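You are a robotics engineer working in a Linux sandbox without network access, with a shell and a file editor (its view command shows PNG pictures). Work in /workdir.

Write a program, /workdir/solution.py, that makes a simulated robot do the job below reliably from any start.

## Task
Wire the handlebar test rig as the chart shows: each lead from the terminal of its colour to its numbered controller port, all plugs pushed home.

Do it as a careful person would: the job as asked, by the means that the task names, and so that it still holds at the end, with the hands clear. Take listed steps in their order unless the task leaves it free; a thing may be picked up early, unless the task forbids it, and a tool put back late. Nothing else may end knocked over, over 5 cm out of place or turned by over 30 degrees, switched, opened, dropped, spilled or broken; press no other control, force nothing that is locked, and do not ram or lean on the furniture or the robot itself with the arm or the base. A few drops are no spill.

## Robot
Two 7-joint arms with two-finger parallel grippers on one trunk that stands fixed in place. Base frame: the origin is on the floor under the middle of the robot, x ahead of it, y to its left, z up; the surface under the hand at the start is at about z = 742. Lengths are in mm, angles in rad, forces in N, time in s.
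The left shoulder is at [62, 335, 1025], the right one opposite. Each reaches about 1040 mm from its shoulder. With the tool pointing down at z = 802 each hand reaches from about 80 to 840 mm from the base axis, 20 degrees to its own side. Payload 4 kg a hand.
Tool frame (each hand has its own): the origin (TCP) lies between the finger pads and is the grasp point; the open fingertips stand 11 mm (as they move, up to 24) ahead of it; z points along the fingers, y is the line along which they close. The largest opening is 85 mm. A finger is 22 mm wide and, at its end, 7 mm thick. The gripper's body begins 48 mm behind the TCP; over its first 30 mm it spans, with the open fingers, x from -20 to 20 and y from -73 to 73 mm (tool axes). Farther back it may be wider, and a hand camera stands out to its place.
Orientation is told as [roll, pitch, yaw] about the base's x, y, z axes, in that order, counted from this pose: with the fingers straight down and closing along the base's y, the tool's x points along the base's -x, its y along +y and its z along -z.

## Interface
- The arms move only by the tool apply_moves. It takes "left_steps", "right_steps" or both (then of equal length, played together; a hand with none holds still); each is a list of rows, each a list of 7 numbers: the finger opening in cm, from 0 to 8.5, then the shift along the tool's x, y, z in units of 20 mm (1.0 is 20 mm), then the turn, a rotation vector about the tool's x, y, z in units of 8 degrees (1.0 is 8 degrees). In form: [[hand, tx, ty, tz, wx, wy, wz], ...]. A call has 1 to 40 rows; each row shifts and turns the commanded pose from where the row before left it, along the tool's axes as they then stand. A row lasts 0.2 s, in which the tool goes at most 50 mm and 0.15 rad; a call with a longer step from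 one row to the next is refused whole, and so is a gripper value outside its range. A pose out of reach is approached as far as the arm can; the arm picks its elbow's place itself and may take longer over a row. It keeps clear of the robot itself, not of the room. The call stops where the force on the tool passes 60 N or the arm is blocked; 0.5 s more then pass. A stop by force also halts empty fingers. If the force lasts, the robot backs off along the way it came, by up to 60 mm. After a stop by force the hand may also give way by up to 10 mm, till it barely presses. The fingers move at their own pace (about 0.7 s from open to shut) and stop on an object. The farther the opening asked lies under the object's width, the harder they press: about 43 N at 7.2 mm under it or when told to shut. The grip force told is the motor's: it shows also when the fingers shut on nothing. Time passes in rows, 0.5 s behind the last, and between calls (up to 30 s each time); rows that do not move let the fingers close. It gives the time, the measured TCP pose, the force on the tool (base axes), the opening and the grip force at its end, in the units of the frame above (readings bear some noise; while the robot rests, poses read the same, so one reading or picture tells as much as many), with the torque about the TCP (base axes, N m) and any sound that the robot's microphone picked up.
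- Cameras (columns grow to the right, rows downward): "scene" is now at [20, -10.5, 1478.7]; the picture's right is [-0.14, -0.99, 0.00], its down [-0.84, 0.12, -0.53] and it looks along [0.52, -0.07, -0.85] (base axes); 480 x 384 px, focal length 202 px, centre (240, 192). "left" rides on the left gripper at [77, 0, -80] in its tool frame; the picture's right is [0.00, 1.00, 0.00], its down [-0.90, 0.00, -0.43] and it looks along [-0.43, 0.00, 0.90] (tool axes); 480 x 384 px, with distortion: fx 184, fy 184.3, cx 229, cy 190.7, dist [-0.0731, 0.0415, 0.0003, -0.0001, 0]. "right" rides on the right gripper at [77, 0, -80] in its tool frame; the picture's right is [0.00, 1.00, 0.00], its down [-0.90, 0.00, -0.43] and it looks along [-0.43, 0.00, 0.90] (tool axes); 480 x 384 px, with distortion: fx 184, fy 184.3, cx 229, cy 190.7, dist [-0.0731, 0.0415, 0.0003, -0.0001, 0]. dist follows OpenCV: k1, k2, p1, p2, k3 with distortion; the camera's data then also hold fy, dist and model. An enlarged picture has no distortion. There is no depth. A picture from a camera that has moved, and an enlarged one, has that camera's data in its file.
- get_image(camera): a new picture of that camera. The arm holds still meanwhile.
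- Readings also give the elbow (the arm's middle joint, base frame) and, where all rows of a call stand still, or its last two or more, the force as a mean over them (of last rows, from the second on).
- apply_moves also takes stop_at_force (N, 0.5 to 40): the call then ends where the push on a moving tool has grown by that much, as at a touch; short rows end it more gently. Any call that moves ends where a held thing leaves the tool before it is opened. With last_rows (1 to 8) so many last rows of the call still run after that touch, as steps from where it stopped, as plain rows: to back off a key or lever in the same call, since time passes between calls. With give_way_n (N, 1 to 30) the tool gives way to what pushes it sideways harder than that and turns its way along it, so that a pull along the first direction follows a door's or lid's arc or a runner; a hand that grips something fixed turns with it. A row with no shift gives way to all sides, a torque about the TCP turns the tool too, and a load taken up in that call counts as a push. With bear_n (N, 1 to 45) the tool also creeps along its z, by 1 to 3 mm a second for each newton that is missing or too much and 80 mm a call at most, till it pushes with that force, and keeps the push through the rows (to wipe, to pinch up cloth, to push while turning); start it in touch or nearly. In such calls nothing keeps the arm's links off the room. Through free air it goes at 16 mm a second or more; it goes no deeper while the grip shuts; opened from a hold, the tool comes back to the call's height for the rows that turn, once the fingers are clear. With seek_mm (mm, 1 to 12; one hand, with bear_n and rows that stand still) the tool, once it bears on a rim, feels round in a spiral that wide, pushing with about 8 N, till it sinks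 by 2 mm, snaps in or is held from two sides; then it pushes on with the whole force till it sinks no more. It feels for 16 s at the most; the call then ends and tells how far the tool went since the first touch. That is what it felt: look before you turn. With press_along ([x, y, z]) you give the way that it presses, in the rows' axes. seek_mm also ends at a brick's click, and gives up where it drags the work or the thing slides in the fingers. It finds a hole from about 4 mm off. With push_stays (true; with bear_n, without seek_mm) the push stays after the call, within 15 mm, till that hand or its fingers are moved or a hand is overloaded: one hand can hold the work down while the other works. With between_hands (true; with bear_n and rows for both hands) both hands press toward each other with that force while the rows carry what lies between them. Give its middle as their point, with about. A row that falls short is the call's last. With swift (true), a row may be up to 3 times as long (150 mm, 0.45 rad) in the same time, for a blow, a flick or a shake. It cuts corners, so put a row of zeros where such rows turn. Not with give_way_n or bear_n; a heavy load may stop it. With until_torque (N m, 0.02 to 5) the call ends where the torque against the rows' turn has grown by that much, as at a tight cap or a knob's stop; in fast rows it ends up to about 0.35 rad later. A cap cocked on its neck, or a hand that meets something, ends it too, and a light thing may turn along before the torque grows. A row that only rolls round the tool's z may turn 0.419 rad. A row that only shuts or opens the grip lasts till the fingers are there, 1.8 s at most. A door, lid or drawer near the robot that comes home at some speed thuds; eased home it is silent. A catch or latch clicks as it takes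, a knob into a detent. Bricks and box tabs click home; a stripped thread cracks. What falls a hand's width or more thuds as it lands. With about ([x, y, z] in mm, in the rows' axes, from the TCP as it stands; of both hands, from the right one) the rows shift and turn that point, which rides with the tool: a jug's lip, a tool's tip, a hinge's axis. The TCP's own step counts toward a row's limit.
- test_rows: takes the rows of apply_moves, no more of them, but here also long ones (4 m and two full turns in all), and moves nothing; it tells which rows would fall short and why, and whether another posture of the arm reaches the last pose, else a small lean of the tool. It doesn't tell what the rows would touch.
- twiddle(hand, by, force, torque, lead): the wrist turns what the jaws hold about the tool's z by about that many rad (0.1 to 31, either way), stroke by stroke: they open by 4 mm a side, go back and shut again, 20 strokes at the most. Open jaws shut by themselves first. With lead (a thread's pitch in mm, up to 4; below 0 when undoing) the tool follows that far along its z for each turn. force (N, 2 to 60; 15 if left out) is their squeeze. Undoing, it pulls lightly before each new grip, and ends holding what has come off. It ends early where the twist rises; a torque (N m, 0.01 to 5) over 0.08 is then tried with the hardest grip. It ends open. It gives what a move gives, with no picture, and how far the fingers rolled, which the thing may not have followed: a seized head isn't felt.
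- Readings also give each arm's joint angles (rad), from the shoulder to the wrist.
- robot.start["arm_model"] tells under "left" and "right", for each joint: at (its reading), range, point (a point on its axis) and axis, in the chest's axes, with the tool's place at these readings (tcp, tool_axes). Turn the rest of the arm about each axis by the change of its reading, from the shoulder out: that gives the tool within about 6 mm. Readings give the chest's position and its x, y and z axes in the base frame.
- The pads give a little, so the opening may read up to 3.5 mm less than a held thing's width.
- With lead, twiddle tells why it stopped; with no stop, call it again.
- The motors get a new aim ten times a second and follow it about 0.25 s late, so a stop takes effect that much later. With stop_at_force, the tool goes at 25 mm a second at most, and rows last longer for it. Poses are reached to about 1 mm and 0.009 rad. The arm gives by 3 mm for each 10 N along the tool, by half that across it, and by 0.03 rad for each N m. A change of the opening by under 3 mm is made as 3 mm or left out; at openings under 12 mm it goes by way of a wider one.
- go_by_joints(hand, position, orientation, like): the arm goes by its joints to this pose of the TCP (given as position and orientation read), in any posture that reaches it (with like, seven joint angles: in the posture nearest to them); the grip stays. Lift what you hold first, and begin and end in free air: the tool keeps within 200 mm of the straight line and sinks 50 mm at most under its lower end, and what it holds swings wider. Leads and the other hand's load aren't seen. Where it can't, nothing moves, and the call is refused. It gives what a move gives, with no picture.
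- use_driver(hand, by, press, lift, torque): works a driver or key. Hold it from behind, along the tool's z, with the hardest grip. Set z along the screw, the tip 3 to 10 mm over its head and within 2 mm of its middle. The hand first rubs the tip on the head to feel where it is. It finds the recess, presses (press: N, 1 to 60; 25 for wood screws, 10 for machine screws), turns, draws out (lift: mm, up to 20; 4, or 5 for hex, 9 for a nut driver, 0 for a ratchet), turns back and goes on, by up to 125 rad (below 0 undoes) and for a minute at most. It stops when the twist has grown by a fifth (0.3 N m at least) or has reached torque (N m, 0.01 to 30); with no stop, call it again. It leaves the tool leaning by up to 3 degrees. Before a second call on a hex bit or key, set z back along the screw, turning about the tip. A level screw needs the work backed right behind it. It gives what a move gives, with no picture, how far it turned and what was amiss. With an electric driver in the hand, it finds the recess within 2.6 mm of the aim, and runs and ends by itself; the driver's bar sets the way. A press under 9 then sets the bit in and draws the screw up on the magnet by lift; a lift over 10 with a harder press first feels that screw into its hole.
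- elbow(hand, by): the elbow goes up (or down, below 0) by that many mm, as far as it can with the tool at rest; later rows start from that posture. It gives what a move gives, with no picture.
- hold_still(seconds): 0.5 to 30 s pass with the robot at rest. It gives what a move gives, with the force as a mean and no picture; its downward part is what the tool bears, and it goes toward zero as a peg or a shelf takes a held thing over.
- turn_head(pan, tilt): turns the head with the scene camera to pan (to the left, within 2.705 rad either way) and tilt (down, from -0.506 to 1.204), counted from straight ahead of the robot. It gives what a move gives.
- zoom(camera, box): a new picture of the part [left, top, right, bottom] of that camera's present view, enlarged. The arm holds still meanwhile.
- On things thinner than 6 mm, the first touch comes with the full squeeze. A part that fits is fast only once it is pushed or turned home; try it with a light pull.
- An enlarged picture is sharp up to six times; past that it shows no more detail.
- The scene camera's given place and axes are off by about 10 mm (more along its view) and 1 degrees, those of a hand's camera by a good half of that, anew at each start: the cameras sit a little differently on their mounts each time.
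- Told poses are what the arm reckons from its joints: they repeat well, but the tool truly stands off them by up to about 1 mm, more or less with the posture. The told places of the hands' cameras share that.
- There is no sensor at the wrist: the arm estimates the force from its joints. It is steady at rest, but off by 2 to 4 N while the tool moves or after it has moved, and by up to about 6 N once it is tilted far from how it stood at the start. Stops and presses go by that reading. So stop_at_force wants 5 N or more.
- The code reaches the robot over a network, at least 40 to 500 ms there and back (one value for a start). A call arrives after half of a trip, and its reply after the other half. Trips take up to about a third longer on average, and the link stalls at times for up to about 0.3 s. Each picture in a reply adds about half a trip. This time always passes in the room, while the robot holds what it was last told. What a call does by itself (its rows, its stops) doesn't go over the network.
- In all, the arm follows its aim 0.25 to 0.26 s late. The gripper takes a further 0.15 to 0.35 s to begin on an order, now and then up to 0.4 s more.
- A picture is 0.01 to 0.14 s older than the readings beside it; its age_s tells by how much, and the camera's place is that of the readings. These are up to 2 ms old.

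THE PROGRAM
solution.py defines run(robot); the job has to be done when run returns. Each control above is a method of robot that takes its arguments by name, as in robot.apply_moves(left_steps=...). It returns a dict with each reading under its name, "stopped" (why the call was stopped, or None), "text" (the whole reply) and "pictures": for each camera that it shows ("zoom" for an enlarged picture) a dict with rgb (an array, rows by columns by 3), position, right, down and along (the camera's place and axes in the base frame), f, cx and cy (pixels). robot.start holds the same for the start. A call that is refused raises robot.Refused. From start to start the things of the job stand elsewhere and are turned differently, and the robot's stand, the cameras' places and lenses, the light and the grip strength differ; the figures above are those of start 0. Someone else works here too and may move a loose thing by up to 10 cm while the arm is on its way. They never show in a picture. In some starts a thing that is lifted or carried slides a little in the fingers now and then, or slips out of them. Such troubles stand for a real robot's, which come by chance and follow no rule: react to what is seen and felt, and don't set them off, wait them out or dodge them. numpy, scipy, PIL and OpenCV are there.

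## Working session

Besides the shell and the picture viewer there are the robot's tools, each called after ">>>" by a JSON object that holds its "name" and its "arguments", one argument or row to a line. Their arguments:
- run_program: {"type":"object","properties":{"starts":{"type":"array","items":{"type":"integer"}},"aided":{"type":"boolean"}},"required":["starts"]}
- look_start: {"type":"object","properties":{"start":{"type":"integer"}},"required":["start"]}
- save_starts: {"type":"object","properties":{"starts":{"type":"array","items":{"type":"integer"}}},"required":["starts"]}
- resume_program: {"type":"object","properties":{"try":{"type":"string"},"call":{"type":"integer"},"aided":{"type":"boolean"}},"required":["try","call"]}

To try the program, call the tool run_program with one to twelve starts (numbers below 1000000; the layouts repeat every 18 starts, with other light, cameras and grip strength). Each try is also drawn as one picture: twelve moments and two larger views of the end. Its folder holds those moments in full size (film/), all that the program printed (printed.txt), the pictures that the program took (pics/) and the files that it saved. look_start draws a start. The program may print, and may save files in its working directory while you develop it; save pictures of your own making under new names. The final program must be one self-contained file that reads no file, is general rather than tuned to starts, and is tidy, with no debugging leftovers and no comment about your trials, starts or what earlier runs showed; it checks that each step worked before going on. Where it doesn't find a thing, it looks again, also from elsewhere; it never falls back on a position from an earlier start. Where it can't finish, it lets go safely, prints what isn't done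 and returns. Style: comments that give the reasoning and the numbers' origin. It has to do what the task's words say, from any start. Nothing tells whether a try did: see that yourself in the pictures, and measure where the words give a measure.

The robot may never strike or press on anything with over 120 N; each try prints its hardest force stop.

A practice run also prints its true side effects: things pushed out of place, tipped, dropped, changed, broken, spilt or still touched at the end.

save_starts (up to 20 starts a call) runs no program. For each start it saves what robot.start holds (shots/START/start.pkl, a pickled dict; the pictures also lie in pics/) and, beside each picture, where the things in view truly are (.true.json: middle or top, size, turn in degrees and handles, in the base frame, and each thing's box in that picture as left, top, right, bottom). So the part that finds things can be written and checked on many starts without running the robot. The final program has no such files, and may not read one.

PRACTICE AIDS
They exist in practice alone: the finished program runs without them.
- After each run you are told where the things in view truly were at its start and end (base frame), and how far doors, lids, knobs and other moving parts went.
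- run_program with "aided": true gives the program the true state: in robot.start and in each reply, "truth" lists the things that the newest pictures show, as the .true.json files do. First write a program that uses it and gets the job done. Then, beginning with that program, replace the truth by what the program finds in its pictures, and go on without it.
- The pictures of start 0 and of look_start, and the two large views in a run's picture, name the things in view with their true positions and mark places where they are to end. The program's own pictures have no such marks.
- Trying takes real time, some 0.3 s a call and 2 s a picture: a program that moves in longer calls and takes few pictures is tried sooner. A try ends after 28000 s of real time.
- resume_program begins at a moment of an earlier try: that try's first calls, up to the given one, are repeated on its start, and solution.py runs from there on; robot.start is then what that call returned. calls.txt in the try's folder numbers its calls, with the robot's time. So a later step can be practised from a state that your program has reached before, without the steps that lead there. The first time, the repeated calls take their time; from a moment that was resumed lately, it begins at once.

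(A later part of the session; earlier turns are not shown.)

```bash
cd /workdir && cat mk.sh && ./mk.sh final && wc solution.py && sed -n 1,420p solution.py
```

```text
#!/bin/bash
# mk.sh        : debug build;  mk.sh final : the program alone;  mk.sh FILE : debug build plus FILE
cd /workdir
if [ "$1" = final ]; then cat src/*.py | grep -v '#D$' > solution.py
else cat src/*.py dev/debug.py $1 > solution.py; fi
python3 -m py_compile solution.py; date
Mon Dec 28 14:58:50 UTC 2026
 1570 10870 85269 solution.py
"""Wires the handlebar test rig as its chart shows.

The head camera finds the rig and reads the chart. All three cameras are then calibrated on the
rig's ten sockets, whose spacing is known. After that one step is repeated: look at the whole
bench, check the plugs that are in, and take the next loose plug to its socket. Each plug is
found again from close above before it is gripped, and measured between the fingers before it
is pushed in. Every step starts from fresh pictures, so a plug that slips or a lead that someone
moves is simply found again.

Lengths are in mm, angles in rad, forces in N. The sizes of rig, bench and leads were measured
in the cameras' pictures; those of the robot come from its description.
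"""
import itertools
from collections import Counter
from contextlib import suppress
from dataclasses import dataclass

import cv2
import numpy as np
from scipy import ndimage
from scipy.optimize import least_squares
from scipy.spatial.transform import Rotation

SIDE = {"left": 1, "right": -1}
UP = np.array([0.0, 0.0, 1.0])
BENCH_GUESS = 742.0         # the height given for the surface; only the first search uses it

# The sockets stand in one level row on the rig's front; this is how far each is left of port 3.
TERMINALS = {"white": 340.0, "red": 250.0, "green": 160.0, "blue": -160.0, "yellow": -250.0}
PORTS = {1: 68.0, 2: 34.0, 3: 0.0, 4: -34.0, 5: -68.0}
SOCKETS = {**TERMINALS, **PORTS}
COLOURS = tuple(TERMINALS)
SOCKET_HEIGHT = 42.0        # above the bench
SOCKET_RADIUS = 8.0         # of the dark disc round the hole

# A plug, along its axis from the middle of its body: steel pin, coloured body, black boot, cord.
PIN_TIP, BODY_FRONT, BODY_REAR, BOOT_END = 24.0, 14.0, -14.5, -24.0
PLUG_RADIUS = 6.0
HOME = PIN_TIP - BODY_FRONT     # how deep the pin is in when the body meets the socket
CORD_LENGTH = 420.0


class Trouble(Exception):
    """A step did not work out."""


class Missing(Trouble):
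    """A closer look shows no plug where one seemed to lie."""

    def __init__(self, place):
        super().__init__("the plug is not where it seemed to be")
        self.place = place


class Snagged(Trouble):
    """Something held the hand back, and it has returned to where that move began."""


def heading(yaw):
    return np.array([np.cos(yaw), np.sin(yaw), 0.0])


def leftward(yaw):
    return np.array([-np.sin(yaw), np.cos(yaw), 0.0])


def bearing(vector):
    return np.arctan2(vector[1], vector[0])


def wrap(angle):
    return (angle + np.pi) % (2 * np.pi) - np.pi


def apart(a, b):
    """The distance between points as seen from above."""
    return np.linalg.norm(a[..., :2] - b[..., :2], axis=-1)


@dataclass
class Rig:
    """Where the rig stands: the mouth of port 3, and the way that plugs go in.
    Its own coordinates are (inward, left, up); the leads lie at negative `inward`."""
    origin: np.ndarray
    yaw: float

    def point(self, inward, left, up=0.0):
        return self.origin + inward * heading(self.yaw) + left * leftward(self.yaw) + up * UP

    def socket(self, name):
        return self.point(0.0, SOCKETS[name])

    def local(self, points):
        return (points - self.origin) @ np.array([heading(self.yaw), leftward(self.yaw), UP]).T

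    @property
    def bench(self):
        return self.origin[2] - SOCKET_HEIGHT


# ---------------------------------------------------------------- pictures

class View:
    """A picture with its camera. `mount` corrects the told place: a shift and a rotation
    vector, both in the camera's own axes, so that it holds wherever the camera goes."""

    def __init__(self, picture, mount=np.zeros(6)):
        self.picture = picture
        self.rgb = picture["rgb"]
        told = np.array([picture["right"], picture["down"], picture["along"]], float)
        self.position = picture["position"] + mount[:3] @ told
        self.axes = Rotation.from_rotvec(mount[3:]).as_matrix() @ told
        self.focal = np.array([picture["f"], picture.get("fy", picture["f"])])
        self.centre = np.array([picture["cx"], picture["cy"]])
        self.dist = np.array(picture.get("dist", np.zeros(5)), float)

    def project(self, points):
        """Pixels of points in the room, by OpenCV's lens model."""
        local = (points - self.position) @ self.axes.T
        depth = np.maximum(local[..., 2], 1e-3)
        x, y = local[..., 0] / depth, local[..., 1] / depth
        k1, k2, p1, p2, k3 = self.dist
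        r2 = x * x + y * y
        radial = 1 + r2 * (k1 + r2 * (k2 + r2 * k3))
        bent = np.stack([x * radial + 2 * p1 * x * y + p2 * (r2 + 2 * x * x),
                         y * radial + 2 * p2 * x * y + p1 * (r2 + 2 * y * y)], -1)
        return bent * self.focal + self.centre

    def onto_level(self, points, z):
        """Where the lines of sight through these points meet the level z."""
        sight = points - self.position
        return self.position + sight * (z - self.position[2]) / sight[..., 2:]

    def sample(self, grid):
        """The picture at a grid of points in the room, and which of them it shows."""
        pixels = np.clip(self.project(grid) - 0.5, -1e4, 1e4).astype(np.float32)    # centres lie at halves
        rows, columns = self.rgb.shape[:2]
        shown = ((pixels >= 0) & (pixels <= [columns - 1, rows - 1])).all(-1)
        image = cv2.remap(self.rgb, pixels, None, cv2.INTER_LINEAR, borderMode=cv2.BORDER_REPLICATE)
        return image.astype(np.float32), shown

    def zoom_box(self, points):
        """The smallest box of the picture's shape that holds the points; six times at the most."""
        pixels = self.project(np.reshape(points, (-1, 3)))
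        size = np.array(self.rgb.shape[1::-1], float)
        half = size * np.clip((np.ptp(pixels, axis=0) / size).max(), 1 / 6, 1) / 2
        middle = np.clip((pixels.min(0) + pixels.max(0)) / 2, half, size - half)
        return [int(round(v)) for v in (*(middle - half), *(middle + half))]


def plane_grid(origin, row_axis, row_span, column_axis, column_span, step):
    rows = np.arange(row_span[0], row_span[1] + step / 2, step)
    columns = np.arange(column_span[0], column_span[1] + step / 2, step)
    return origin + rows[:, None, None] * row_axis + columns[None, :, None] * column_axis


def ramp(value, low, high):
    """A soft threshold: 0 at `low`, 1 at `high`."""
    return np.clip((value - low) / (high - low), 0.0, 1.0).astype(np.float32)


def balanced(image, where):
    """Takes out the colour cast: bench, wall and chart are grey, and they fill most of a view."""
    pixels = image[where]
    top = pixels.max(-1)
    grey = pixels[(top > 50) & (top < 250) & (pixels.min(-1) > 0.6 * top)]
    if len(grey) < 50:
        return image
    cast = np.median(grey / grey.mean(-1, keepdims=True), axis=0)
    return image / cast.astype(np.float32)


def hues(image):
    """How surely (0 to 1) each pixel has each of the four strong colours. All tests are shares
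    of the brightest channel, so that shadows don't matter; the 12 keeps grain in the black
    parts out. Each ramp lies between the grey bench and the lead's own colour."""
    red, green, blue = np.moveaxis(image, -1, 0)
    top = image.max(-1) + 12.0
    return {
        "red": ramp((red - np.maximum(green, blue)) / top, 0.15, 0.40) * ramp(green / top, 0.65, 0.5),
        "yellow": ramp((np.minimum(red, green) - blue) / top, 0.20, 0.45) * ramp(green / top, 0.45, 0.6),
        "green": ramp((green - np.maximum(red, blue)) / top, 0.08, 0.25),
        "blue": ramp((blue - np.maximum(red, green)) / top, 0.10, 0.28),
    }


# ---------------------------------------------------------------- finding the rig

def rough_rig(view):
    """Finds the rig, to a few cm, by the pattern of its four coloured terminal blocks; or None."""
    step = 5.0
    level = np.array([0.0, 0.0, BENCH_GUESS + SOCKET_HEIGHT])
    best_score, best = 0.0, None
    for yaw in np.radians(np.arange(-30, 31, 2)):
        grid = plane_grid(level, heading(yaw), (250, 1000), leftward(yaw), (-900, 900), step)
        image, shown = view.sample(grid)
        score = 1.0
        for colour, strength in hues(balanced(image, shown)).items():
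            # A block covers about 45 x 65 mm of this view; wider things of its colour cancel out.
            block = cv2.blur(strength * shown, (9, 13))
            beside = cv2.blur(strength * shown, (33, 13))
            score = score * np.roll(np.clip(block - beside, 0.02, 1), -int(TERMINALS[colour] / step), axis=1)
        row, column = np.unravel_index(score.argmax(), score.shape)
        if score[row, column] > best_score:
            # The blocks' tops make them seem some 15 mm behind their sockets.
            best_score, best = score[row, column], Rig(grid[row, column] - 15 * heading(yaw), yaw)
    return best if best_score ** 0.25 > 0.12 else None      # one hidden block is borne, two are not


def dark_discs(view, rig):
    """Points on the rig's front plane where the picture shows a disc like a socket's."""
    step = 0.5
    grid = plane_grid(rig.origin, UP, (-60, 60), leftward(rig.yaw), (-320, 410), step)
    image, shown = view.sample(grid)
    light = cv2.GaussianBlur(np.log(image.max(-1) + 10), (0, 0), 1.0)

    # Normalised correlation with a dark disc that has a faint metal ring round its hole.
    radius = np.hypot(*np.mgrid[-21:22, -21:22]) * step
    pattern = ramp(radius, SOCKET_RADIUS - 1, SOCKET_RADIUS + 1) + 0.3 * np.exp(-(radius - 3.5) ** 2)
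    inside = (radius < SOCKET_RADIUS + 2.5).astype(np.float32)
    inside /= inside.sum()
    pattern = (pattern - (pattern * inside).sum()).astype(np.float32)
    spread = cv2.filter2D(light ** 2, -1, inside) - cv2.filter2D(light, -1, inside) ** 2
    match = cv2.filter2D(light, -1, pattern * inside) / np.sqrt((spread + 1e-3) * (pattern ** 2 * inside).sum())
    match *= ndimage.minimum_filter(shown, len(pattern))
    peaks = np.argwhere((match > 0.6) & (match == ndimage.maximum_filter(match, 21)))

    # The rim is then found along 48 spokes. An oval is fitted, since the plane is known only
    # roughly; a rim that strays from it by 0.3 mm is that of a letter or of a half-hidden disc.
    turn = np.linspace(0, 2 * np.pi, 48, endpoint=False)
    oval = np.stack([np.ones_like(turn), np.sin(turn), np.cos(turn), np.sin(2 * turn), np.cos(2 * turn)], 1)
    reach = np.arange(SOCKET_RADIUS - 2.5, SOCKET_RADIUS + 2.6, 0.125) / step
    discs = []
    for row, column in peaks.astype(float):
        for _ in range(3):
            spokes = ndimage.map_coordinates(
                light, [row + np.outer(np.sin(turn), reach), column + np.outer(np.cos(turn), reach)], order=1)
            rise = np.gradient(spokes, axis=1)
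            rise = np.maximum(rise - 0.5 * rise.max(1, keepdims=True), 0) + 1e-9
            edge = (rise * reach).sum(1) / rise.sum(1)
            fit = np.linalg.lstsq(oval, edge, rcond=None)[0]
            row, column = row + fit[1], column + fit[2]
        if (edge - oval @ fit).std() * step < 0.3:
            discs.append(grid[0, 0] + step * (row * UP + column * leftward(rig.yaw)))
    return np.array(discs).reshape(-1, 3)


def find_sockets(view, rig, doubt):
    """{socket: pixel}, for a rig whose place is known to within `doubt`. Every pair of discs is
    tried as every pair of sockets, and the pairing that explains most discs wins. The ports
    repeat every 34 mm, so a tie counts as not found."""
    # A disc has about its true size in a plane within 30 mm of the true one.
    shifts = [shift for shift in (0, -30, 30, -60, 60) if abs(shift) <= doubt]
    discs = max((dark_discs(view, Rig(rig.point(shift, 0), rig.yaw)) for shift in shifts), key=len)
    flat = rig.local(view.onto_level(discs, rig.origin[2]))
    spots = flat[:, 1] + 1j * flat[:, 0]        # as complex numbers, one factor turns and scales
    names = sorted(SOCKETS, key=SOCKETS.get)
    places = np.array([SOCKETS[name] for name in names])
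    pairings = set()
    for i, j in itertools.permutations(range(len(spots)), 2):
        for a, b in itertools.combinations(range(len(places)), 2):
            stretch = (spots[j] - spots[i]) / (places[b] - places[a])
            if abs(stretch - 1) > 0.2 or abs(spots[i] - places[a]) > doubt:
                continue
            miss = np.abs((spots[i] + stretch * (places - places[a]))[:, None] - spots)
            pairings.add(tuple((k, miss[k].argmin()) for k in range(len(places)) if miss[k].min() < 3.0))
    ranked = sorted(pairings, key=len, reverse=True)
    if not ranked or len(ranked[0]) < (3 if doubt < PORTS[2] / 2 else 4):
        return {}
    if any(len(other) == len(ranked[0]) and not set(other) & set(ranked[0]) for other in ranked[1:]):
        return {}
    return {names[k]: view.project(discs[i]) for k, i in ranked[0]}


def adjust(sightings, rig, rig_doubt, mount_doubt):
    """The camera's mount and the rig's place that best explain the sockets seen, and the miss
    that is left. sightings: [(picture, {socket: pixel})]."""
    def misses(x):
        moved = Rig(rig.origin + x[6:9], rig.yaw + x[9])
        out = []
        for picture, seen in sightings:
            view = View(picture, x[:6])
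            points = np.array([moved.socket(name) for name in seen])
            scale = np.linalg.norm(points - view.position, axis=1, keepdims=True) / view.focal
            out.append(((view.project(points) - list(seen.values())) * scale).ravel())
        return np.concatenate(out)

    # A disc is found to about 0.3 mm. A mount is said to be off by a degree for each 10 mm
    # (hence 570 mm a radian); the rig's turn shows over its half length of 300 mm.
    noise = 0.3
    doubt = np.repeat([mount_doubt, mount_doubt / 570, rig_doubt, rig_doubt / 300], [3, 3, 3, 1])
    x = least_squares(lambda x: np.r_[misses(x) / noise, x / doubt], np.zeros(10),
                      x_scale=doubt, loss="soft_l1", f_scale=2.0).x
    return x[:6], Rig(rig.origin + x[6:9], rig.yaw + x[9]), np.sqrt(np.mean(misses(x) ** 2))


def read_chart(view, rig):
    """{colour: port}, or None. Each coloured line on the chart runs level to the circle of its
    port, and the circles count from the top. The white line doesn't show on the paper, so white
    has the row in which there is a circle but no line."""
    # The chart stands about 170 mm behind the sockets; this is its plane, seen from the front.
    grid = plane_grid(rig.point(170, 0), -UP, (-450, 0), -leftward(rig.yaw), (-330, 330), 1.5)
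    image, shown = view.sample(grid)
    ends = {}
    for colour, strength in hues(balanced(image, shown)).items():
        parts, _ = ndimage.label(ndimage.binary_closing(strength * shown > 0.5, np.ones((1, 5))))
        # A label with its line is the one flat patch of its colour over 120 mm (80 cells) long.
        lines = [(k + 1, columns) for k, (rows, columns) in enumerate(ndimage.find_objects(parts))
                 if columns.stop - columns.start > max(80, 3 * (rows.stop - rows.start))]
        if len(lines) != 1:
            return None
        label, end = lines[0][0], lines[0][1].stop
        ends[colour] = np.array([np.nonzero(parts[:, end - 8:end] == label)[0].mean(), end])
    heights = np.sort([end[0] for end in ends.values()])
    pitch = np.median(np.diff(heights))         # at most one of the three gaps is a double one
    rows = {colour: int(round((end[0] - heights[0]) / max(pitch, 1))) for colour, end in ends.items()}
    if pitch < 10 or len(set(rows.values())) < 4 or max(rows.values()) > 4:
        return None
    slope, first = np.polyfit(list(rows.values()), list(ends.values()), 1)

    def circle(row):
        y, x = first + row * slope
        return cv2.getRectSubPix(image.min(-1), (int(pitch), int(0.8 * pitch)), (x + 0.45 * pitch, y)).ravel()

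    typical = np.mean([circle(row) for row in rows.values()], axis=0)
    free = [row for row in range(max(rows.values()) - 4, 5) if row not in rows.values()]
    rows["white"] = max(free, key=lambda row: np.corrcoef(circle(row), typical)[0, 1])
    return {colour: row - min(rows.values()) + 1 for colour, row in rows.items()}


# ---------------------------------------------------------------- finding plugs and cords

@dataclass
class Plug:
    """A plug that lies on the bench with its pin toward `yaw`, or a place for one."""
    colour: str
    centre: np.ndarray
    yaw: float
    score: float = 1.0

    def point(self, along):
        return self.centre + along * heading(self.yaw)

    def moved(self, by):
        return Plug(self.colour, self.centre + by, self.yaw)

    def patch(self, along, half_width):
        return plane_grid(self.centre, heading(self.yaw), along, leftward(self.yaw), (-half_width, half_width), 1.0)


class Plan:
    """Pictures from one camera, redrawn as seen from straight above, for things at one level.
    `maps` tells how surely each cell has a lead's colour or is dark; `others`, for each colour,
    how surely it has that of another lead."""

    def __init__(self, views, origin, yaw, ahead, across, step):
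        self.view, self.step = views[0], step
        self.grid = plane_grid(origin, heading(yaw), ahead, leftward(yaw), across, step)
        images, masks = zip(*(view.sample(self.grid) for view in views))
        weights = np.array([ndimage.distance_transform_edt(mask) + 1e-3 for mask in masks], np.float32)[..., None]
        image, shown = (weights * images).sum(0) / weights.sum(0), np.any(masks, axis=0)

        # White and dark are told against the bare bench round them: the median over 50 mm.
        coarse = cv2.resize(image, None, fx=step / 2, fy=step / 2, interpolation=cv2.INTER_AREA)
        bench = cv2.medianBlur(np.clip(coarse, 0, 255).astype(np.uint8), 25).astype(np.float32)
        bench = cv2.resize(cv2.GaussianBlur(bench, (0, 0), 2), shown.shape[::-1])
        white = np.minimum(1.2 * bench + 5, 252)        # a fifth brighter, unless the camera clips
        self.maps = hues(balanced(image, shown))
        grey = 1 - np.max(list(self.maps.values()), axis=0)
        self.maps["white"] = grey * ramp(image, white - np.maximum(0.7 * (white - bench), 8), white).min(-1)
        self.maps["dark"] = grey * ramp((image / (bench + 5)).max(-1), 0.75, 0.5)
        for layer in self.maps.values():
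            layer *= shown
        self.others = {colour: np.max([self.maps[other] for other in COLOURS if other != colour], axis=0)
                       for colour in COLOURS}

    def values(self, layer, points):
        index = [(points - self.grid[0, 0]) @ (neighbour - self.grid[0, 0]) / self.step ** 2
                 for neighbour in (self.grid[1, 0], self.grid[0, 1])]
        return ndimage.map_coordinates(layer, index, order=1)

    def mean(self, layer, centres, yaws, along, across):
        """The mean of a layer over a set of points, for each of many places that a plug may have."""
        a, b = (v.ravel() for v in np.meshgrid(along, across))
        cos, sin = np.cos(yaws)[..., None], np.sin(yaws)[..., None]
        offsets = np.stack([a * cos - b * sin, a * sin + b * cos, 0 * a * cos], -1)
        return self.values(layer, centres[..., None, :] + offsets).mean(-1)

    def likeness(self, colour, centres, yaws):
        """How much like a plug (0 to 1): a coloured body wider than a cord, none of that colour
        beside or ahead of it, a black boot and a cord behind. What another cord hides counts
        a good half."""
        def part(name, along, across, credit=0.0):
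            seen = self.mean(self.maps[name], centres, yaws, along, across)
            return seen + credit * self.mean(self.others[colour], centres, yaws, along, across) if credit else seen
        body = np.minimum(*(part(colour, np.linspace(-11, 11, 7), [side * 2.5, side * 4], 0.6) for side in (-1, 1)))
        beside = part(colour, np.linspace(-20, 12, 5), [-10, 10])
        ahead = part(colour, [20, 24, 28], [-3, 0, 3])
        boot = part("dark", [-22, -20, -18], [-1.5, 0, 1.5], 0.55)
        tail = np.max([part(colour, [-28, -32], [left]) for left in (-3, 0, 3)], axis=0)
        return np.clip(body - 0.7 * beside - 0.4 * ahead, 0, 1) * (0.3 + 0.55 * boot + 0.15 * tail)

    def plugs(self, colour):
        """Everything that looks like a plug of this colour, the likeliest first."""
        # The search starts wherever the colour fills a 9 mm square, which a 4 mm cord doesn't.
        size = int(9 / self.step) | 1
        thick = cv2.blur(self.maps[colour], (size, size))
        thick -= cv2.blur(self.maps[colour], (4 * size + 1, 4 * size + 1))
        seeds = np.argwhere((thick > 0.3) & (thick == ndimage.maximum_filter(thick, size)))
        yaws = np.radians(np.arange(0, 360, 8))[:, None]
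        slide = np.arange(-14, 15, 2.0)[:, None] * np.stack([np.cos(yaws), np.sin(yaws), 0 * yaws], -1)
        found = []
        for row, column in seeds:
            centres = self.grid[row, column] + slide
            scores = self.likeness(colour, centres, yaws)
            k, j = np.unravel_index(scores.argmax(), scores.shape)
            if scores[k, j] > 0.25:
                found.append(self.refine(Plug(colour, centres[k, j], yaws[k, 0])))

        # Without a boot nothing scores over 0.3, and two plugs can't share a body or a boot.
```

```bash
cd /workdir && sed -n 420,860p solution.py
```

```text
        # Without a boot nothing scores over 0.3, and two plugs can't share a body or a boot.
        kept = []
        for plug in sorted(found, key=lambda plug: -plug.score):
            if plug.score > 0.35 and all(apart(plug.point(along), other.point(along)) > 2 * PLUG_RADIUS - 1
                                         for other in kept for along in (0, -20)):
                kept.append(plug)
        return kept

    def refine(self, plug):
        """Shifts and turns the plug till its outline fits: inside it the body's colour and the
        boot's black count for it, bare bench against it, and a cord on top not at all."""
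        body = 2 * self.maps[plug.colour] + self.others[plug.colour] - 1
        boot = 2 * self.maps["dark"] + self.others[plug.colour] - 1
        for size in (2.0, 1.0, 1.0, 0.5, 0.25):
            along, left, turn = size * np.array(list(itertools.product((0, -1, 1), repeat=3))).T
            centres = plug.point(along[:, None]) + left[:, None] * leftward(plug.yaw)
            yaws = plug.yaw + turn / PIN_TIP
            fit = 4 * self.mean(body, centres, yaws, np.linspace(BODY_REAR, BODY_FRONT, 20), np.linspace(-6.5, 6.5, 14))
            fit += self.mean(boot, centres, yaws, np.linspace(BOOT_END, BODY_REAR, 8), np.linspace(-3.8, 3.8, 8))
            plug = Plug(plug.colour, centres[fit.argmax()], wrap(yaws[fit.argmax()]))
        plug.score = float(self.likeness(plug.colour, plug.centre, np.array(plug.yaw)))
        return plug

    def room(self, taken, height):
        """A layer with the distance to the nearest thing in `taken`. What is thinner than half
        a cord is grain, or the glint on a pin. A cord may hang in the air, so it is counted all
        along its line of sight up to `height`."""
        thin = int(np.ceil(2.0 / self.step))
        taken = ndimage.binary_opening(taken > 0.5, np.ones((thin, thin))).astype(np.float32)
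        smeared = [self.values(taken, self.view.onto_level(self.grid + up * UP, self.grid[0, 0, 2]))
                   for up in np.arange(0, height + 1, 6)]
        return (ndimage.distance_transform_edt(np.max(smeared, axis=0) < 0.5) * self.step).astype(np.float32)

    def on_top(self, plug):
        """Whether a plug lies on another lead's cord: that meets it on both sides, but hides none of it."""
        room = self.room(self.others[plug.colour], 0)
        strips = (plug.moved(left * leftward(plug.yaw)).patch((BOOT_END, BODY_FRONT), 1) for left in (-8, 0, 8))
        return [self.values(room, strip).min() < 1 for strip in strips] == [True, False, True]

    def trace(self, colour, point, yaw):
        """Follows a cord from a point on it, also for 40 mm under other cords; a point every 5 mm."""
        trail, sure = [point], 1
        turns = np.radians(np.arange(-40, 41, 4))
        while len(trail) < min(sure + 8, CORD_LENGTH / 5 + 4):
            own, hidden = (self.mean(layer, trail[-1], yaw + turns, [3, 5, 7, 10], [-1, 0, 1])
                           for layer in (self.maps[colour], self.others[colour]))
            best = (own + 0.3 * hidden - 0.3 * np.abs(turns)).argmax()
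            yaw += turns[best]
            trail.append(trail[-1] + 5 * heading(yaw))
            if own[best] > 0.4:
                sure = len(trail)
        return np.array(trail[:sure])

    def gap(self, colour, rig, socket):
        """By how much the plug in this socket stands short of home, or None if there is none.
        The plan must be at the sockets' level. The boot is the mark, as the body has the colour
        of the terminal behind it."""
        gaps, lefts = (v.ravel() for v in np.meshgrid(np.arange(-3, HOME + 2, 0.5), np.arange(-3, 3.1, 1.0)))
        centres, yaw = rig.point(-(BODY_FRONT + gaps[:, None]), SOCKETS[socket] + lefts[:, None]), np.array(rig.yaw)
        parts = (("dark", np.linspace(BOOT_END + 2, BODY_REAR, 8), [-2, 0, 2]),
                 (colour, np.linspace(BODY_REAR + 3, BODY_REAR + 10, 8), [-3, 0, 3]),
                 (colour, np.linspace(BOOT_END - 5, BOOT_END, 6), [0]))
        boot, body, cord = (self.mean(self.maps[name], centres, yaw, *patch) for name, *patch in parts)
        hidden = sum(self.mean(self.others[colour], centres, yaw, *patch) for _, *patch in parts)
        best = (boot + body + cord + 0.8 * hidden).argmax()       # another cord on top must not shift the fit
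        return gaps[best] if body[best] > 0.5 and boot[best] + cord[best] > 0.7 else None


# ---------------------------------------------------------------- the plug in the hand

@dataclass
class Hold:
    """How a plug sits between the fingers: its middle in the tool's axes, and how far its nose
    dips. The pads fix the rest. It points along the tool's -x, away from the hand's camera."""
    centre: np.ndarray
    dip: float = 0.0

    @property
    def forward(self):
        return np.array([-np.cos(self.dip), 0.0, np.sin(self.dip)])

    def point(self, along, up=0.0):
        return self.centre + along * self.forward - up * np.array([np.sin(self.dip), 0.0, np.cos(self.dip)])


def summit(signal, near):
    """The middle of the peak at this index, to a fraction of a sample."""
    index = np.arange(max(near - 5, 0), min(near + 6, len(signal)))
    weight = np.maximum(signal[index] - 0.5 * signal[index].max(), 0) + 1e-9
    return weight @ index / weight.sum()


def dark_band(rise, starts, lengths):
    """The clearest fall of the light that a rise follows: (how clear, where it falls, where it rises)."""
    strength, start, end = max((min(-rise[i], rise[i + n]), i, i + n) for i in starts for n in lengths)
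    return strength, summit(-rise, start), summit(rise, end)


def measure_hold(view, pose, lying, colour):
    """How the plug sits in the fingers, or None if no plug is seen there, or another cord with it.
    `lying` is the hold that it would have if it had lain flat and had not moved since.

    The camera looks along the gap between the pads. It sees three edges cross that gap: the two
    ends of the boot and the front of the body. The boot's width tells how far off they are."""
    position, axes = pose
    camera = (view.position - position) @ axes
    sight = (lying.centre - camera) * [1, 0, 1]
    distance = np.linalg.norm(sight)
    sight /= distance
    onward = np.array([-sight[2], 0.0, sight[0]])

    # A strip square to the line of sight, in cells of 0.1 mm. The camera may sit 10 mm to one side,
    # so the strip is sheared till column 80 runs along the middle of the gap at the plug's level.
    step, first = 0.1, -30.0
    grid = plane_grid(lying.centre, onward, (first, 34), np.array([0.0, 1.0, 0.0]), (-8, 8), step)
    grid[..., 1] += camera[1] * (lying.centre[2] - grid[..., 2]) / (lying.centre[2] - camera[2])
    strip, _ = view.sample(position + grid @ axes.T)
    line = np.log(strip[:, 72:89] + 12).mean(1)

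    # The boot is a fall of the light and, 5 to 12 mm on, a rise; and so it is across, 6 to 9 mm on.
    rise = ndimage.gaussian_filter1d(line.max(1), 1.5, order=1)
    strength, start, end = dark_band(rise, range(5, 280), range(50, 120))
    if strength < 0.05:
        return None
    row = int(start + 0.45 * (end - start))
    sideways = ndimage.gaussian_filter1d(strip[row - 6:row + 7].max(-1).mean(0), 1.2, order=1)
    clear, left, right = dark_band(sideways, range(15, 66), range(65, 90))
    width, sure = right - left, clear > 4       # on the bench, the fingers' shadow may hide its sides

    def row_of(point):
        return ((point - camera) @ onward * distance / ((point - camera) @ sight) - first) / step

    # Where the three edges are on the plug, as (along, up). The boot is a cone, 7.15 mm wide at
    # -18.1 and wider by 0.27 mm for each mm.
    boot_start, boot_end, body_front = (-23.8, 2.0), (-14.6, 4.0), (13.6, 5.5)

    def misses(x, front):
        hold = Hold(np.array([x[0], 0.0, x[1]]), x[2])
        near, far = row_of(hold.point(BOOT_END)), row_of(hold.point(BOOT_END + 10))
        along = BOOT_END + 10 * (row - near) / (far - near)
        boot = (7.15 + 0.27 * (along + 18.1)) * distance / ((hold.point(along) - camera) @ sight) / step
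        lowest = max(hold.point(*edge)[2] for edge in ((BODY_REAR, -PLUG_RADIUS), (BODY_FRONT, -PLUG_RADIUS), (PIN_TIP, -1.5)))
        return [row_of(hold.point(*boot_start)) - start, row_of(hold.point(*boot_end)) - end,
                0.0 if front is None else (row_of(hold.point(*body_front)) - front) / 1.5, sure * (boot - width) / 0.6,
                # Weaker hints: its lowest point was on the bench, and it was about where and as expected.
                (lowest - lying.centre[2] - PLUG_RADIUS) / 1.2, (x[0] - lying.centre[0]) / 6, x[2] / 0.3]

    def fit(front):
        x = least_squares(misses, [*lying.centre[[0, 2]], 0.01], args=(front,), x_scale=[1, 1, 0.05], loss="soft_l1").x
        return Hold(np.array([x[0], 0.0, x[1]]), x[2]), np.abs(misses(x, front)[:3]).max()

    # The front edge has whatever lies behind it for a ground, so it is sought as any change of
    # colour within some 2 mm of where the boot alone puts it.
    change = np.linalg.norm(ndimage.gaussian_filter1d(line, 1.5, axis=0, order=1), axis=1)
    change -= ndimage.median_filter(change, 21)
    expected = row_of(fit(None)[0].point(*body_front))
    likely = np.exp(-0.5 * ((np.arange(len(change)) - expected) * step / 2.0) ** 2)
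    front = summit(change, (np.minimum(change, 0.04) * likely).argmax())
    hold, miss = fit(front)
    if miss > 6 or front - end < 100:
        return None

    body = hues(strip[int(end) + 15:int(front) - 15, 40:121])
    own = body.pop(colour).mean() if colour in body else 1.0
    foreign = np.max(list(body.values()), axis=0).mean()
    return hold if own > 0.45 and foreign < 0.08 else None


# ---------------------------------------------------------------- moving

FINGERS_DOWN = np.diag([-1.0, 1.0, -1.0])       # the tool's axes at orientation [0, 0, 0]
CAMERA_PLACE = np.array([77.0, 0.0, -80.0])     # a hand's camera in the tool's axes; only for aiming zooms
CAMERA_AXES = np.array([[0.0, 1.0, 0.0], [-0.903, 0.0, -0.43], [-0.43, 0.0, 0.903]])
EASY_POSTURE = [-1.0, 0.35, -0.6, 1.55, 0.2, 1.3, 2.7]      # elbow up, each joint well inside its range


def tool_axes(yaw, pitch=0.0):
    return Rotation.from_euler("ZY", [yaw, pitch]).as_matrix() @ FINGERS_DOWN


class Arm:
    """One arm with its gripper and camera. A pose is (position, matrix of the tool's axes)."""

    def __init__(self, robot, name):
        self.robot, self.name = robot, name
        self.shoulder = np.array([62.0, SIDE[name] * 335.0, 1025.0])
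        self.reply = robot.start
        self.aim = self.pose        # rows count from the commanded pose, not from the measured one
        self.jaws = 85.0
        self.mount = np.zeros(6)
        self.rig = None             # as this arm sees it, so that its own 1 mm of error cancels
        self.parked = False

    def read(self, what):
        return np.array(self.reply[f"{self.name}_{what}"], float)

    @property
    def pose(self):
        return self.read("position"), Rotation.from_euler("xyz", self.read("orientation")).as_matrix() @ FINGERS_DOWN

    def rows(self, path, step, turn):
        """The path as rows of at most `step` and `turn`, in their units of 1 cm, 20 mm and 8 degrees."""
        rows = []
        position, axes = self.aim
        for goal, goal_axes in path:
            twist = Rotation.from_matrix(axes.T @ goal_axes).as_rotvec()
            count = int(max(np.linalg.norm(goal - position) / step, np.linalg.norm(twist) / turn)) + 1
            for _ in range(count):
                shift = axes.T @ (goal - position) / count
                rows.append([float(v) for v in (self.jaws / 10, *shift / 20, *np.degrees(twist) / count / 8)])
                axes = axes @ Rotation.from_rotvec(twist / count).as_matrix()
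            position = goal
        return rows

    def can_follow(self, path):
        rows = self.rows(path, 150.0, 0.5)
        return len(rows) <= 40 and "fall short" not in self.robot.test_rows(**{f"{self.name}_steps": rows})["text"]

    def move(self, *path, step=40.0, jaws=None, **options):
        """Goes through the poses in straight lines, and tells whether it got to the last one."""
        if jaws is not None:
            self.jaws = jaws
        self.parked = False
        rows = self.rows(path, step, 0.12)
        for first in range(0, len(rows), 40):
            self.reply = self.robot.apply_moves(**{f"{self.name}_steps": rows[first:first + 40]}, **options)
            if self.reply["stopped"] or "out of reach" in self.reply["text"]:
                self.aim = self.pose
                return False
        self.aim = path[-1]
        return True

    def shift(self, by, **options):
        return self.move((self.aim[0] + by, self.aim[1]), **options)

    def set_jaws(self, opening):
        self.move(self.aim, jaws=opening)

    def relax(self):
        """Aims at where the tool is, so that it pushes no more."""
        self.move(self.pose)

    def rise(self):
        """Goes up till no cord can hang on the fingers: a wired one reaches 230 mm over the bench.
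        One that has caught on them is slackened and then tried harder, from a little farther back.
        At the worst that draws a plug, which is put in again."""
        for force in (10.0, 10.0, 20.0, 40.0):
            position, axes = self.aim
            if position[2] > BENCH_GUESS + 250:
                return
            self.move((np.r_[position[:2], BENCH_GUESS + 260], axes), stop_at_force=force)
            if not self.reply["stopped"]:
                return
            self.move((position, axes), (position + [-25.0, 0.0, 5.0], axes), stop_at_force=10.0)
        raise Trouble("a cord holds the hand")

    def park(self):
        """Goes out of the head camera's view of bench and chart, and out of the way of the other
        hand, which comes up to 420 mm over to this side. Unwinds the arm if need be."""
        if self.parked:
            return
        self.rise()
        position, yaw = np.array([400.0, SIDE[self.name] * 590.0, 1030.0]), SIDE[self.name] * 0.9
        arrived = self.move((position, tool_axes(yaw)), step=48.0)
        if not arrived or np.abs(self.read("joint angles") - EASY_POSTURE).max() > 0.8:
            try:
                self.reply = self.robot.go_by_joints(hand=self.name, position=position.tolist(),
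                                                     orientation=[0.0, 0.0, yaw], like=EASY_POSTURE)
                self.aim = self.pose if self.reply["stopped"] else (position, tool_axes(yaw))
            except self.robot.Refused:
                self.move((position, tool_axes(yaw)))
        self.parked = True

    def look(self):
        return View(self.robot.get_image(camera=self.name)["pictures"][self.name], self.mount)

    def look_at(self, points):
        """An enlarged picture of the points."""
        position, axes = self.pose
        right, down, along = CAMERA_AXES @ axes.T
        whole = View(dict(self.robot.start["pictures"][self.name], position=position + axes @ CAMERA_PLACE,
                          right=right, down=down, along=along), self.mount)
        return View(self.robot.zoom(camera=self.name, box=whole.zoom_box(points))["pictures"]["zoom"], self.mount)


# ---------------------------------------------------------------- finding one's bearings

class Survey:
    """Finds the rig, reads the chart and calibrates all three cameras on the sockets. As told,
    the cameras are off by 5 to 10 mm, while a 4 mm pin has to meet its hole within about one."""

    def __init__(self, robot, arms):
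        self.robot, self.arms = robot, arms
        self.scene_mount = np.zeros(6)
        rig = self.find_rig()
        self.chart = self.find_chart(rig)
        for arm in arms:
            self.calibrate(arm, rig)
            arm.park()
            rig = arm.rig
        self.rig = Rig(np.mean([arm.rig.origin for arm in arms], axis=0), np.mean([arm.rig.yaw for arm in arms]))
        self.calibrate_scene()

    def scene_zoom(self, points):
        return View(self.robot.zoom(camera="scene", box=self.scene.zoom_box(points))["pictures"]["zoom"], self.scene_mount)

    def bench_views(self, arm=None):
        """The bench in front of the rig, in two halves so that a cord is some three pixels wide.
        They are seen from the head, or from an arm that is held so that its fingers hide none of it."""
        halves = [[self.rig.point(inward, left, -SOCKET_HEIGHT) for inward in (-370, 50) for left in span]
                  for span in ((-30, 480), (-440, 70))]
        if arm is None:
            return [self.scene_zoom(half) for half in halves]
        arm.move((self.rig.point(-240, 30 + 50 * SIDE[arm.name], 340), tool_axes(self.rig.yaw, np.radians(-10))), jaws=85.0)
        views = [arm.look_at(half) for half in halves]
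        arm.park()
        return views

    def find_rig(self):
        for arm in self.arms:
            arm.park()
        for pan in (None, 0.0, 0.5, -0.5):
            if pan is not None:
                self.robot.turn_head(pan=pan, tilt=0.9)
            self.scene = View(self.robot.get_image(camera="scene")["pictures"]["scene"])
            rig = rough_rig(self.scene)
            if rig is not None:
                return rig
        raise Trouble("the rig is not to be seen")

    def chart_views(self, rig):
        """Views of the chart for as long as they are asked for: from the head, then from the hands."""
        for width, top in ((280, 400), (380, 500), (200, 350)):
            yield self.scene_zoom([rig.point(inward, left, up) for inward, up in ((100, 0), (200, top))
                                   for left in (-width, width)])
        for arm in self.arms:
            arm.move((rig.point(-130, SIDE[arm.name] * 120, 300), tool_axes(rig.yaw, np.radians(-60))))
            view = arm.look()
            arm.park()
            yield view

    def find_chart(self, rig):
        """The first reading that two views agree on, or else the only one that there is."""
        readings = []
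        for view in self.chart_views(rig):
            reading = read_chart(view, rig)
            if reading in readings:
                return reading
            if reading is not None:
                readings.append(reading)
        if len(readings) != 1:
            raise Trouble("the chart can't be read")
        return readings[0]

    def calibrate(self, arm, rough):
        """Looks at the sockets with the hand turned about all three axes; only so can an error of
        the camera's mount be told from one of the rig's place."""
        # (aside from port 3, yaw, pitch and roll in degrees, distance). The wide views take in
        # terminals as well, which settles which port is which, and they are clear of the handlebar
        # even if the rig is 100 mm nearer than it seems. The close ones need one of them first.
        wide = [(70, 0, -35, 0, 130), (110, 0, -30, 0, 150), (20, 0, -45, 0, 150)]
        close = [(40, 40, -25, 0, 90), (90, 5, -20, 25, 90), (90, 5, -20, -25, 90), (110, 0, -8, 0, 90), (140, -10, -45, 0, 90)]
        side, sightings, rig, miss = SIDE[arm.name], [], rough, np.inf
        for stations, enough, doubt in ((wide, 1, 90), (close * 2, 6, 16)):
            for aside, yaw, pitch, roll, distance in stations:
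                turn = Rotation.from_euler("xyz", [roll, pitch, np.degrees(rig.yaw) + side * yaw], degrees=True)
                axes = turn.as_matrix() @ FINGERS_DOWN
                arm.move((rig.point(0, side * aside) - distance * axes[:, 2], axes), jaws=85.0)
                view = arm.look()
                if seen := find_sockets(view, rig, doubt):
                    sightings.append((view.picture, seen))
                    arm.mount, rig, miss = adjust(sightings, rough, rig_doubt=50.0, mount_doubt=6.0)
                if len(sightings) == enough:
                    break
            if not sightings:
                break
        if len(sightings) < 3 or miss > 1.5:
            raise Trouble(f"the {arm.name} hand's camera does not find the sockets")
        arm.rig = rig

    def calibrate_scene(self):
        """Fits the head camera to the rig as the hands found it, from closer views if need be."""
        sightings = []
        for width in (None, 120, 240):
            views = self.bench_views() if width is None else [
                self.scene_zoom([self.rig.point(0, left - width), self.rig.point(0, left + width)]) for left in (170, -100)]
            sightings += [(view.picture, seen) for view in views if (seen := find_sockets(view, self.rig, 70))]
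            if sum(len(seen) for _, seen in sightings) >= len(SOCKETS):
                break
        if sightings:       # without any, its told place has to do: the hands look again anyway
            self.scene_mount, _, _ = adjust(sightings, self.rig, rig_doubt=0.05, mount_doubt=12.0)
            self.scene = View(self.scene.picture, self.scene_mount)


# ---------------------------------------------------------------- handling a plug

FINGERTIP = 24.0        # how far the nearly shut fingertips stand ahead of the TCP
FINGER_HALF_WIDTH, FINGER_THICKNESS = 11.0, 7.0
WRIST = 310.0           # how far the wrist is behind the TCP
GRIP_AT = -5.0          # along the plug: the fingers then end 8 mm short of the rig when it is home
JAWS = 22.0             # leaves 5 mm on each side of a plug, and still fits between two ports
# Heights of the fingertips above the bench: just over a lying plug; with a held plug well over
# those that are in; and for looking down, with the hand over the handlebar's height.
SKIM, CARRY, HOVER = 14.0, 70.0, 115.0
CLEAR_OF_PLUGS = -58.0  # a plug that is in stands out 38 mm; the fingers' middle keeps 20 more from it
HANGING = CORD_LENGTH + 80      # height of the TCP from which a whole lead hangs free
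LEANS = np.radians([0, 20, 35])


def lying_hold(height, dip=0.0):
    """The hold on a plug that lies flat, gripped with the fingertips so high above the bench."""
    return Hold(np.array([GRIP_AT, 0.0, FINGERTIP + height - PLUG_RADIUS]), dip)


class Hand(Arm):
    """An arm that takes, carries, plugs in and lays down. It grips from above, with its camera
    over the cord. With flip = pi it grips the other way round, which only serves for laying down."""

    def __init__(self, robot, name):
        super().__init__(robot, name)
        self.floor = 0.5            # where the fingertips last met the bare bench, against where it is seen
        self.lying = lying_hold(1.0)

    @property
    def height(self):
        return self.pose[0][2] - FINGERTIP - self.rig.bench

    @property
    def holding(self):
        return self.jaws == 0 and self.read("opening") > 1.2        # a cord reads 2 to 3

    @property
    def snapped(self):
        return "snap" in str(self.reply.get("heard"))

    def over(self, plug, height, flip=0.0):
        """The pose for gripping the plug, with the fingertips so high above the bench."""
        return np.r_[plug.point(GRIP_AT)[:2], self.rig.bench + FINGERTIP + height], tool_axes(plug.yaw + flip)

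    def beneath(self, colour):
        """Where the held plug would lie if it were set straight down."""
```

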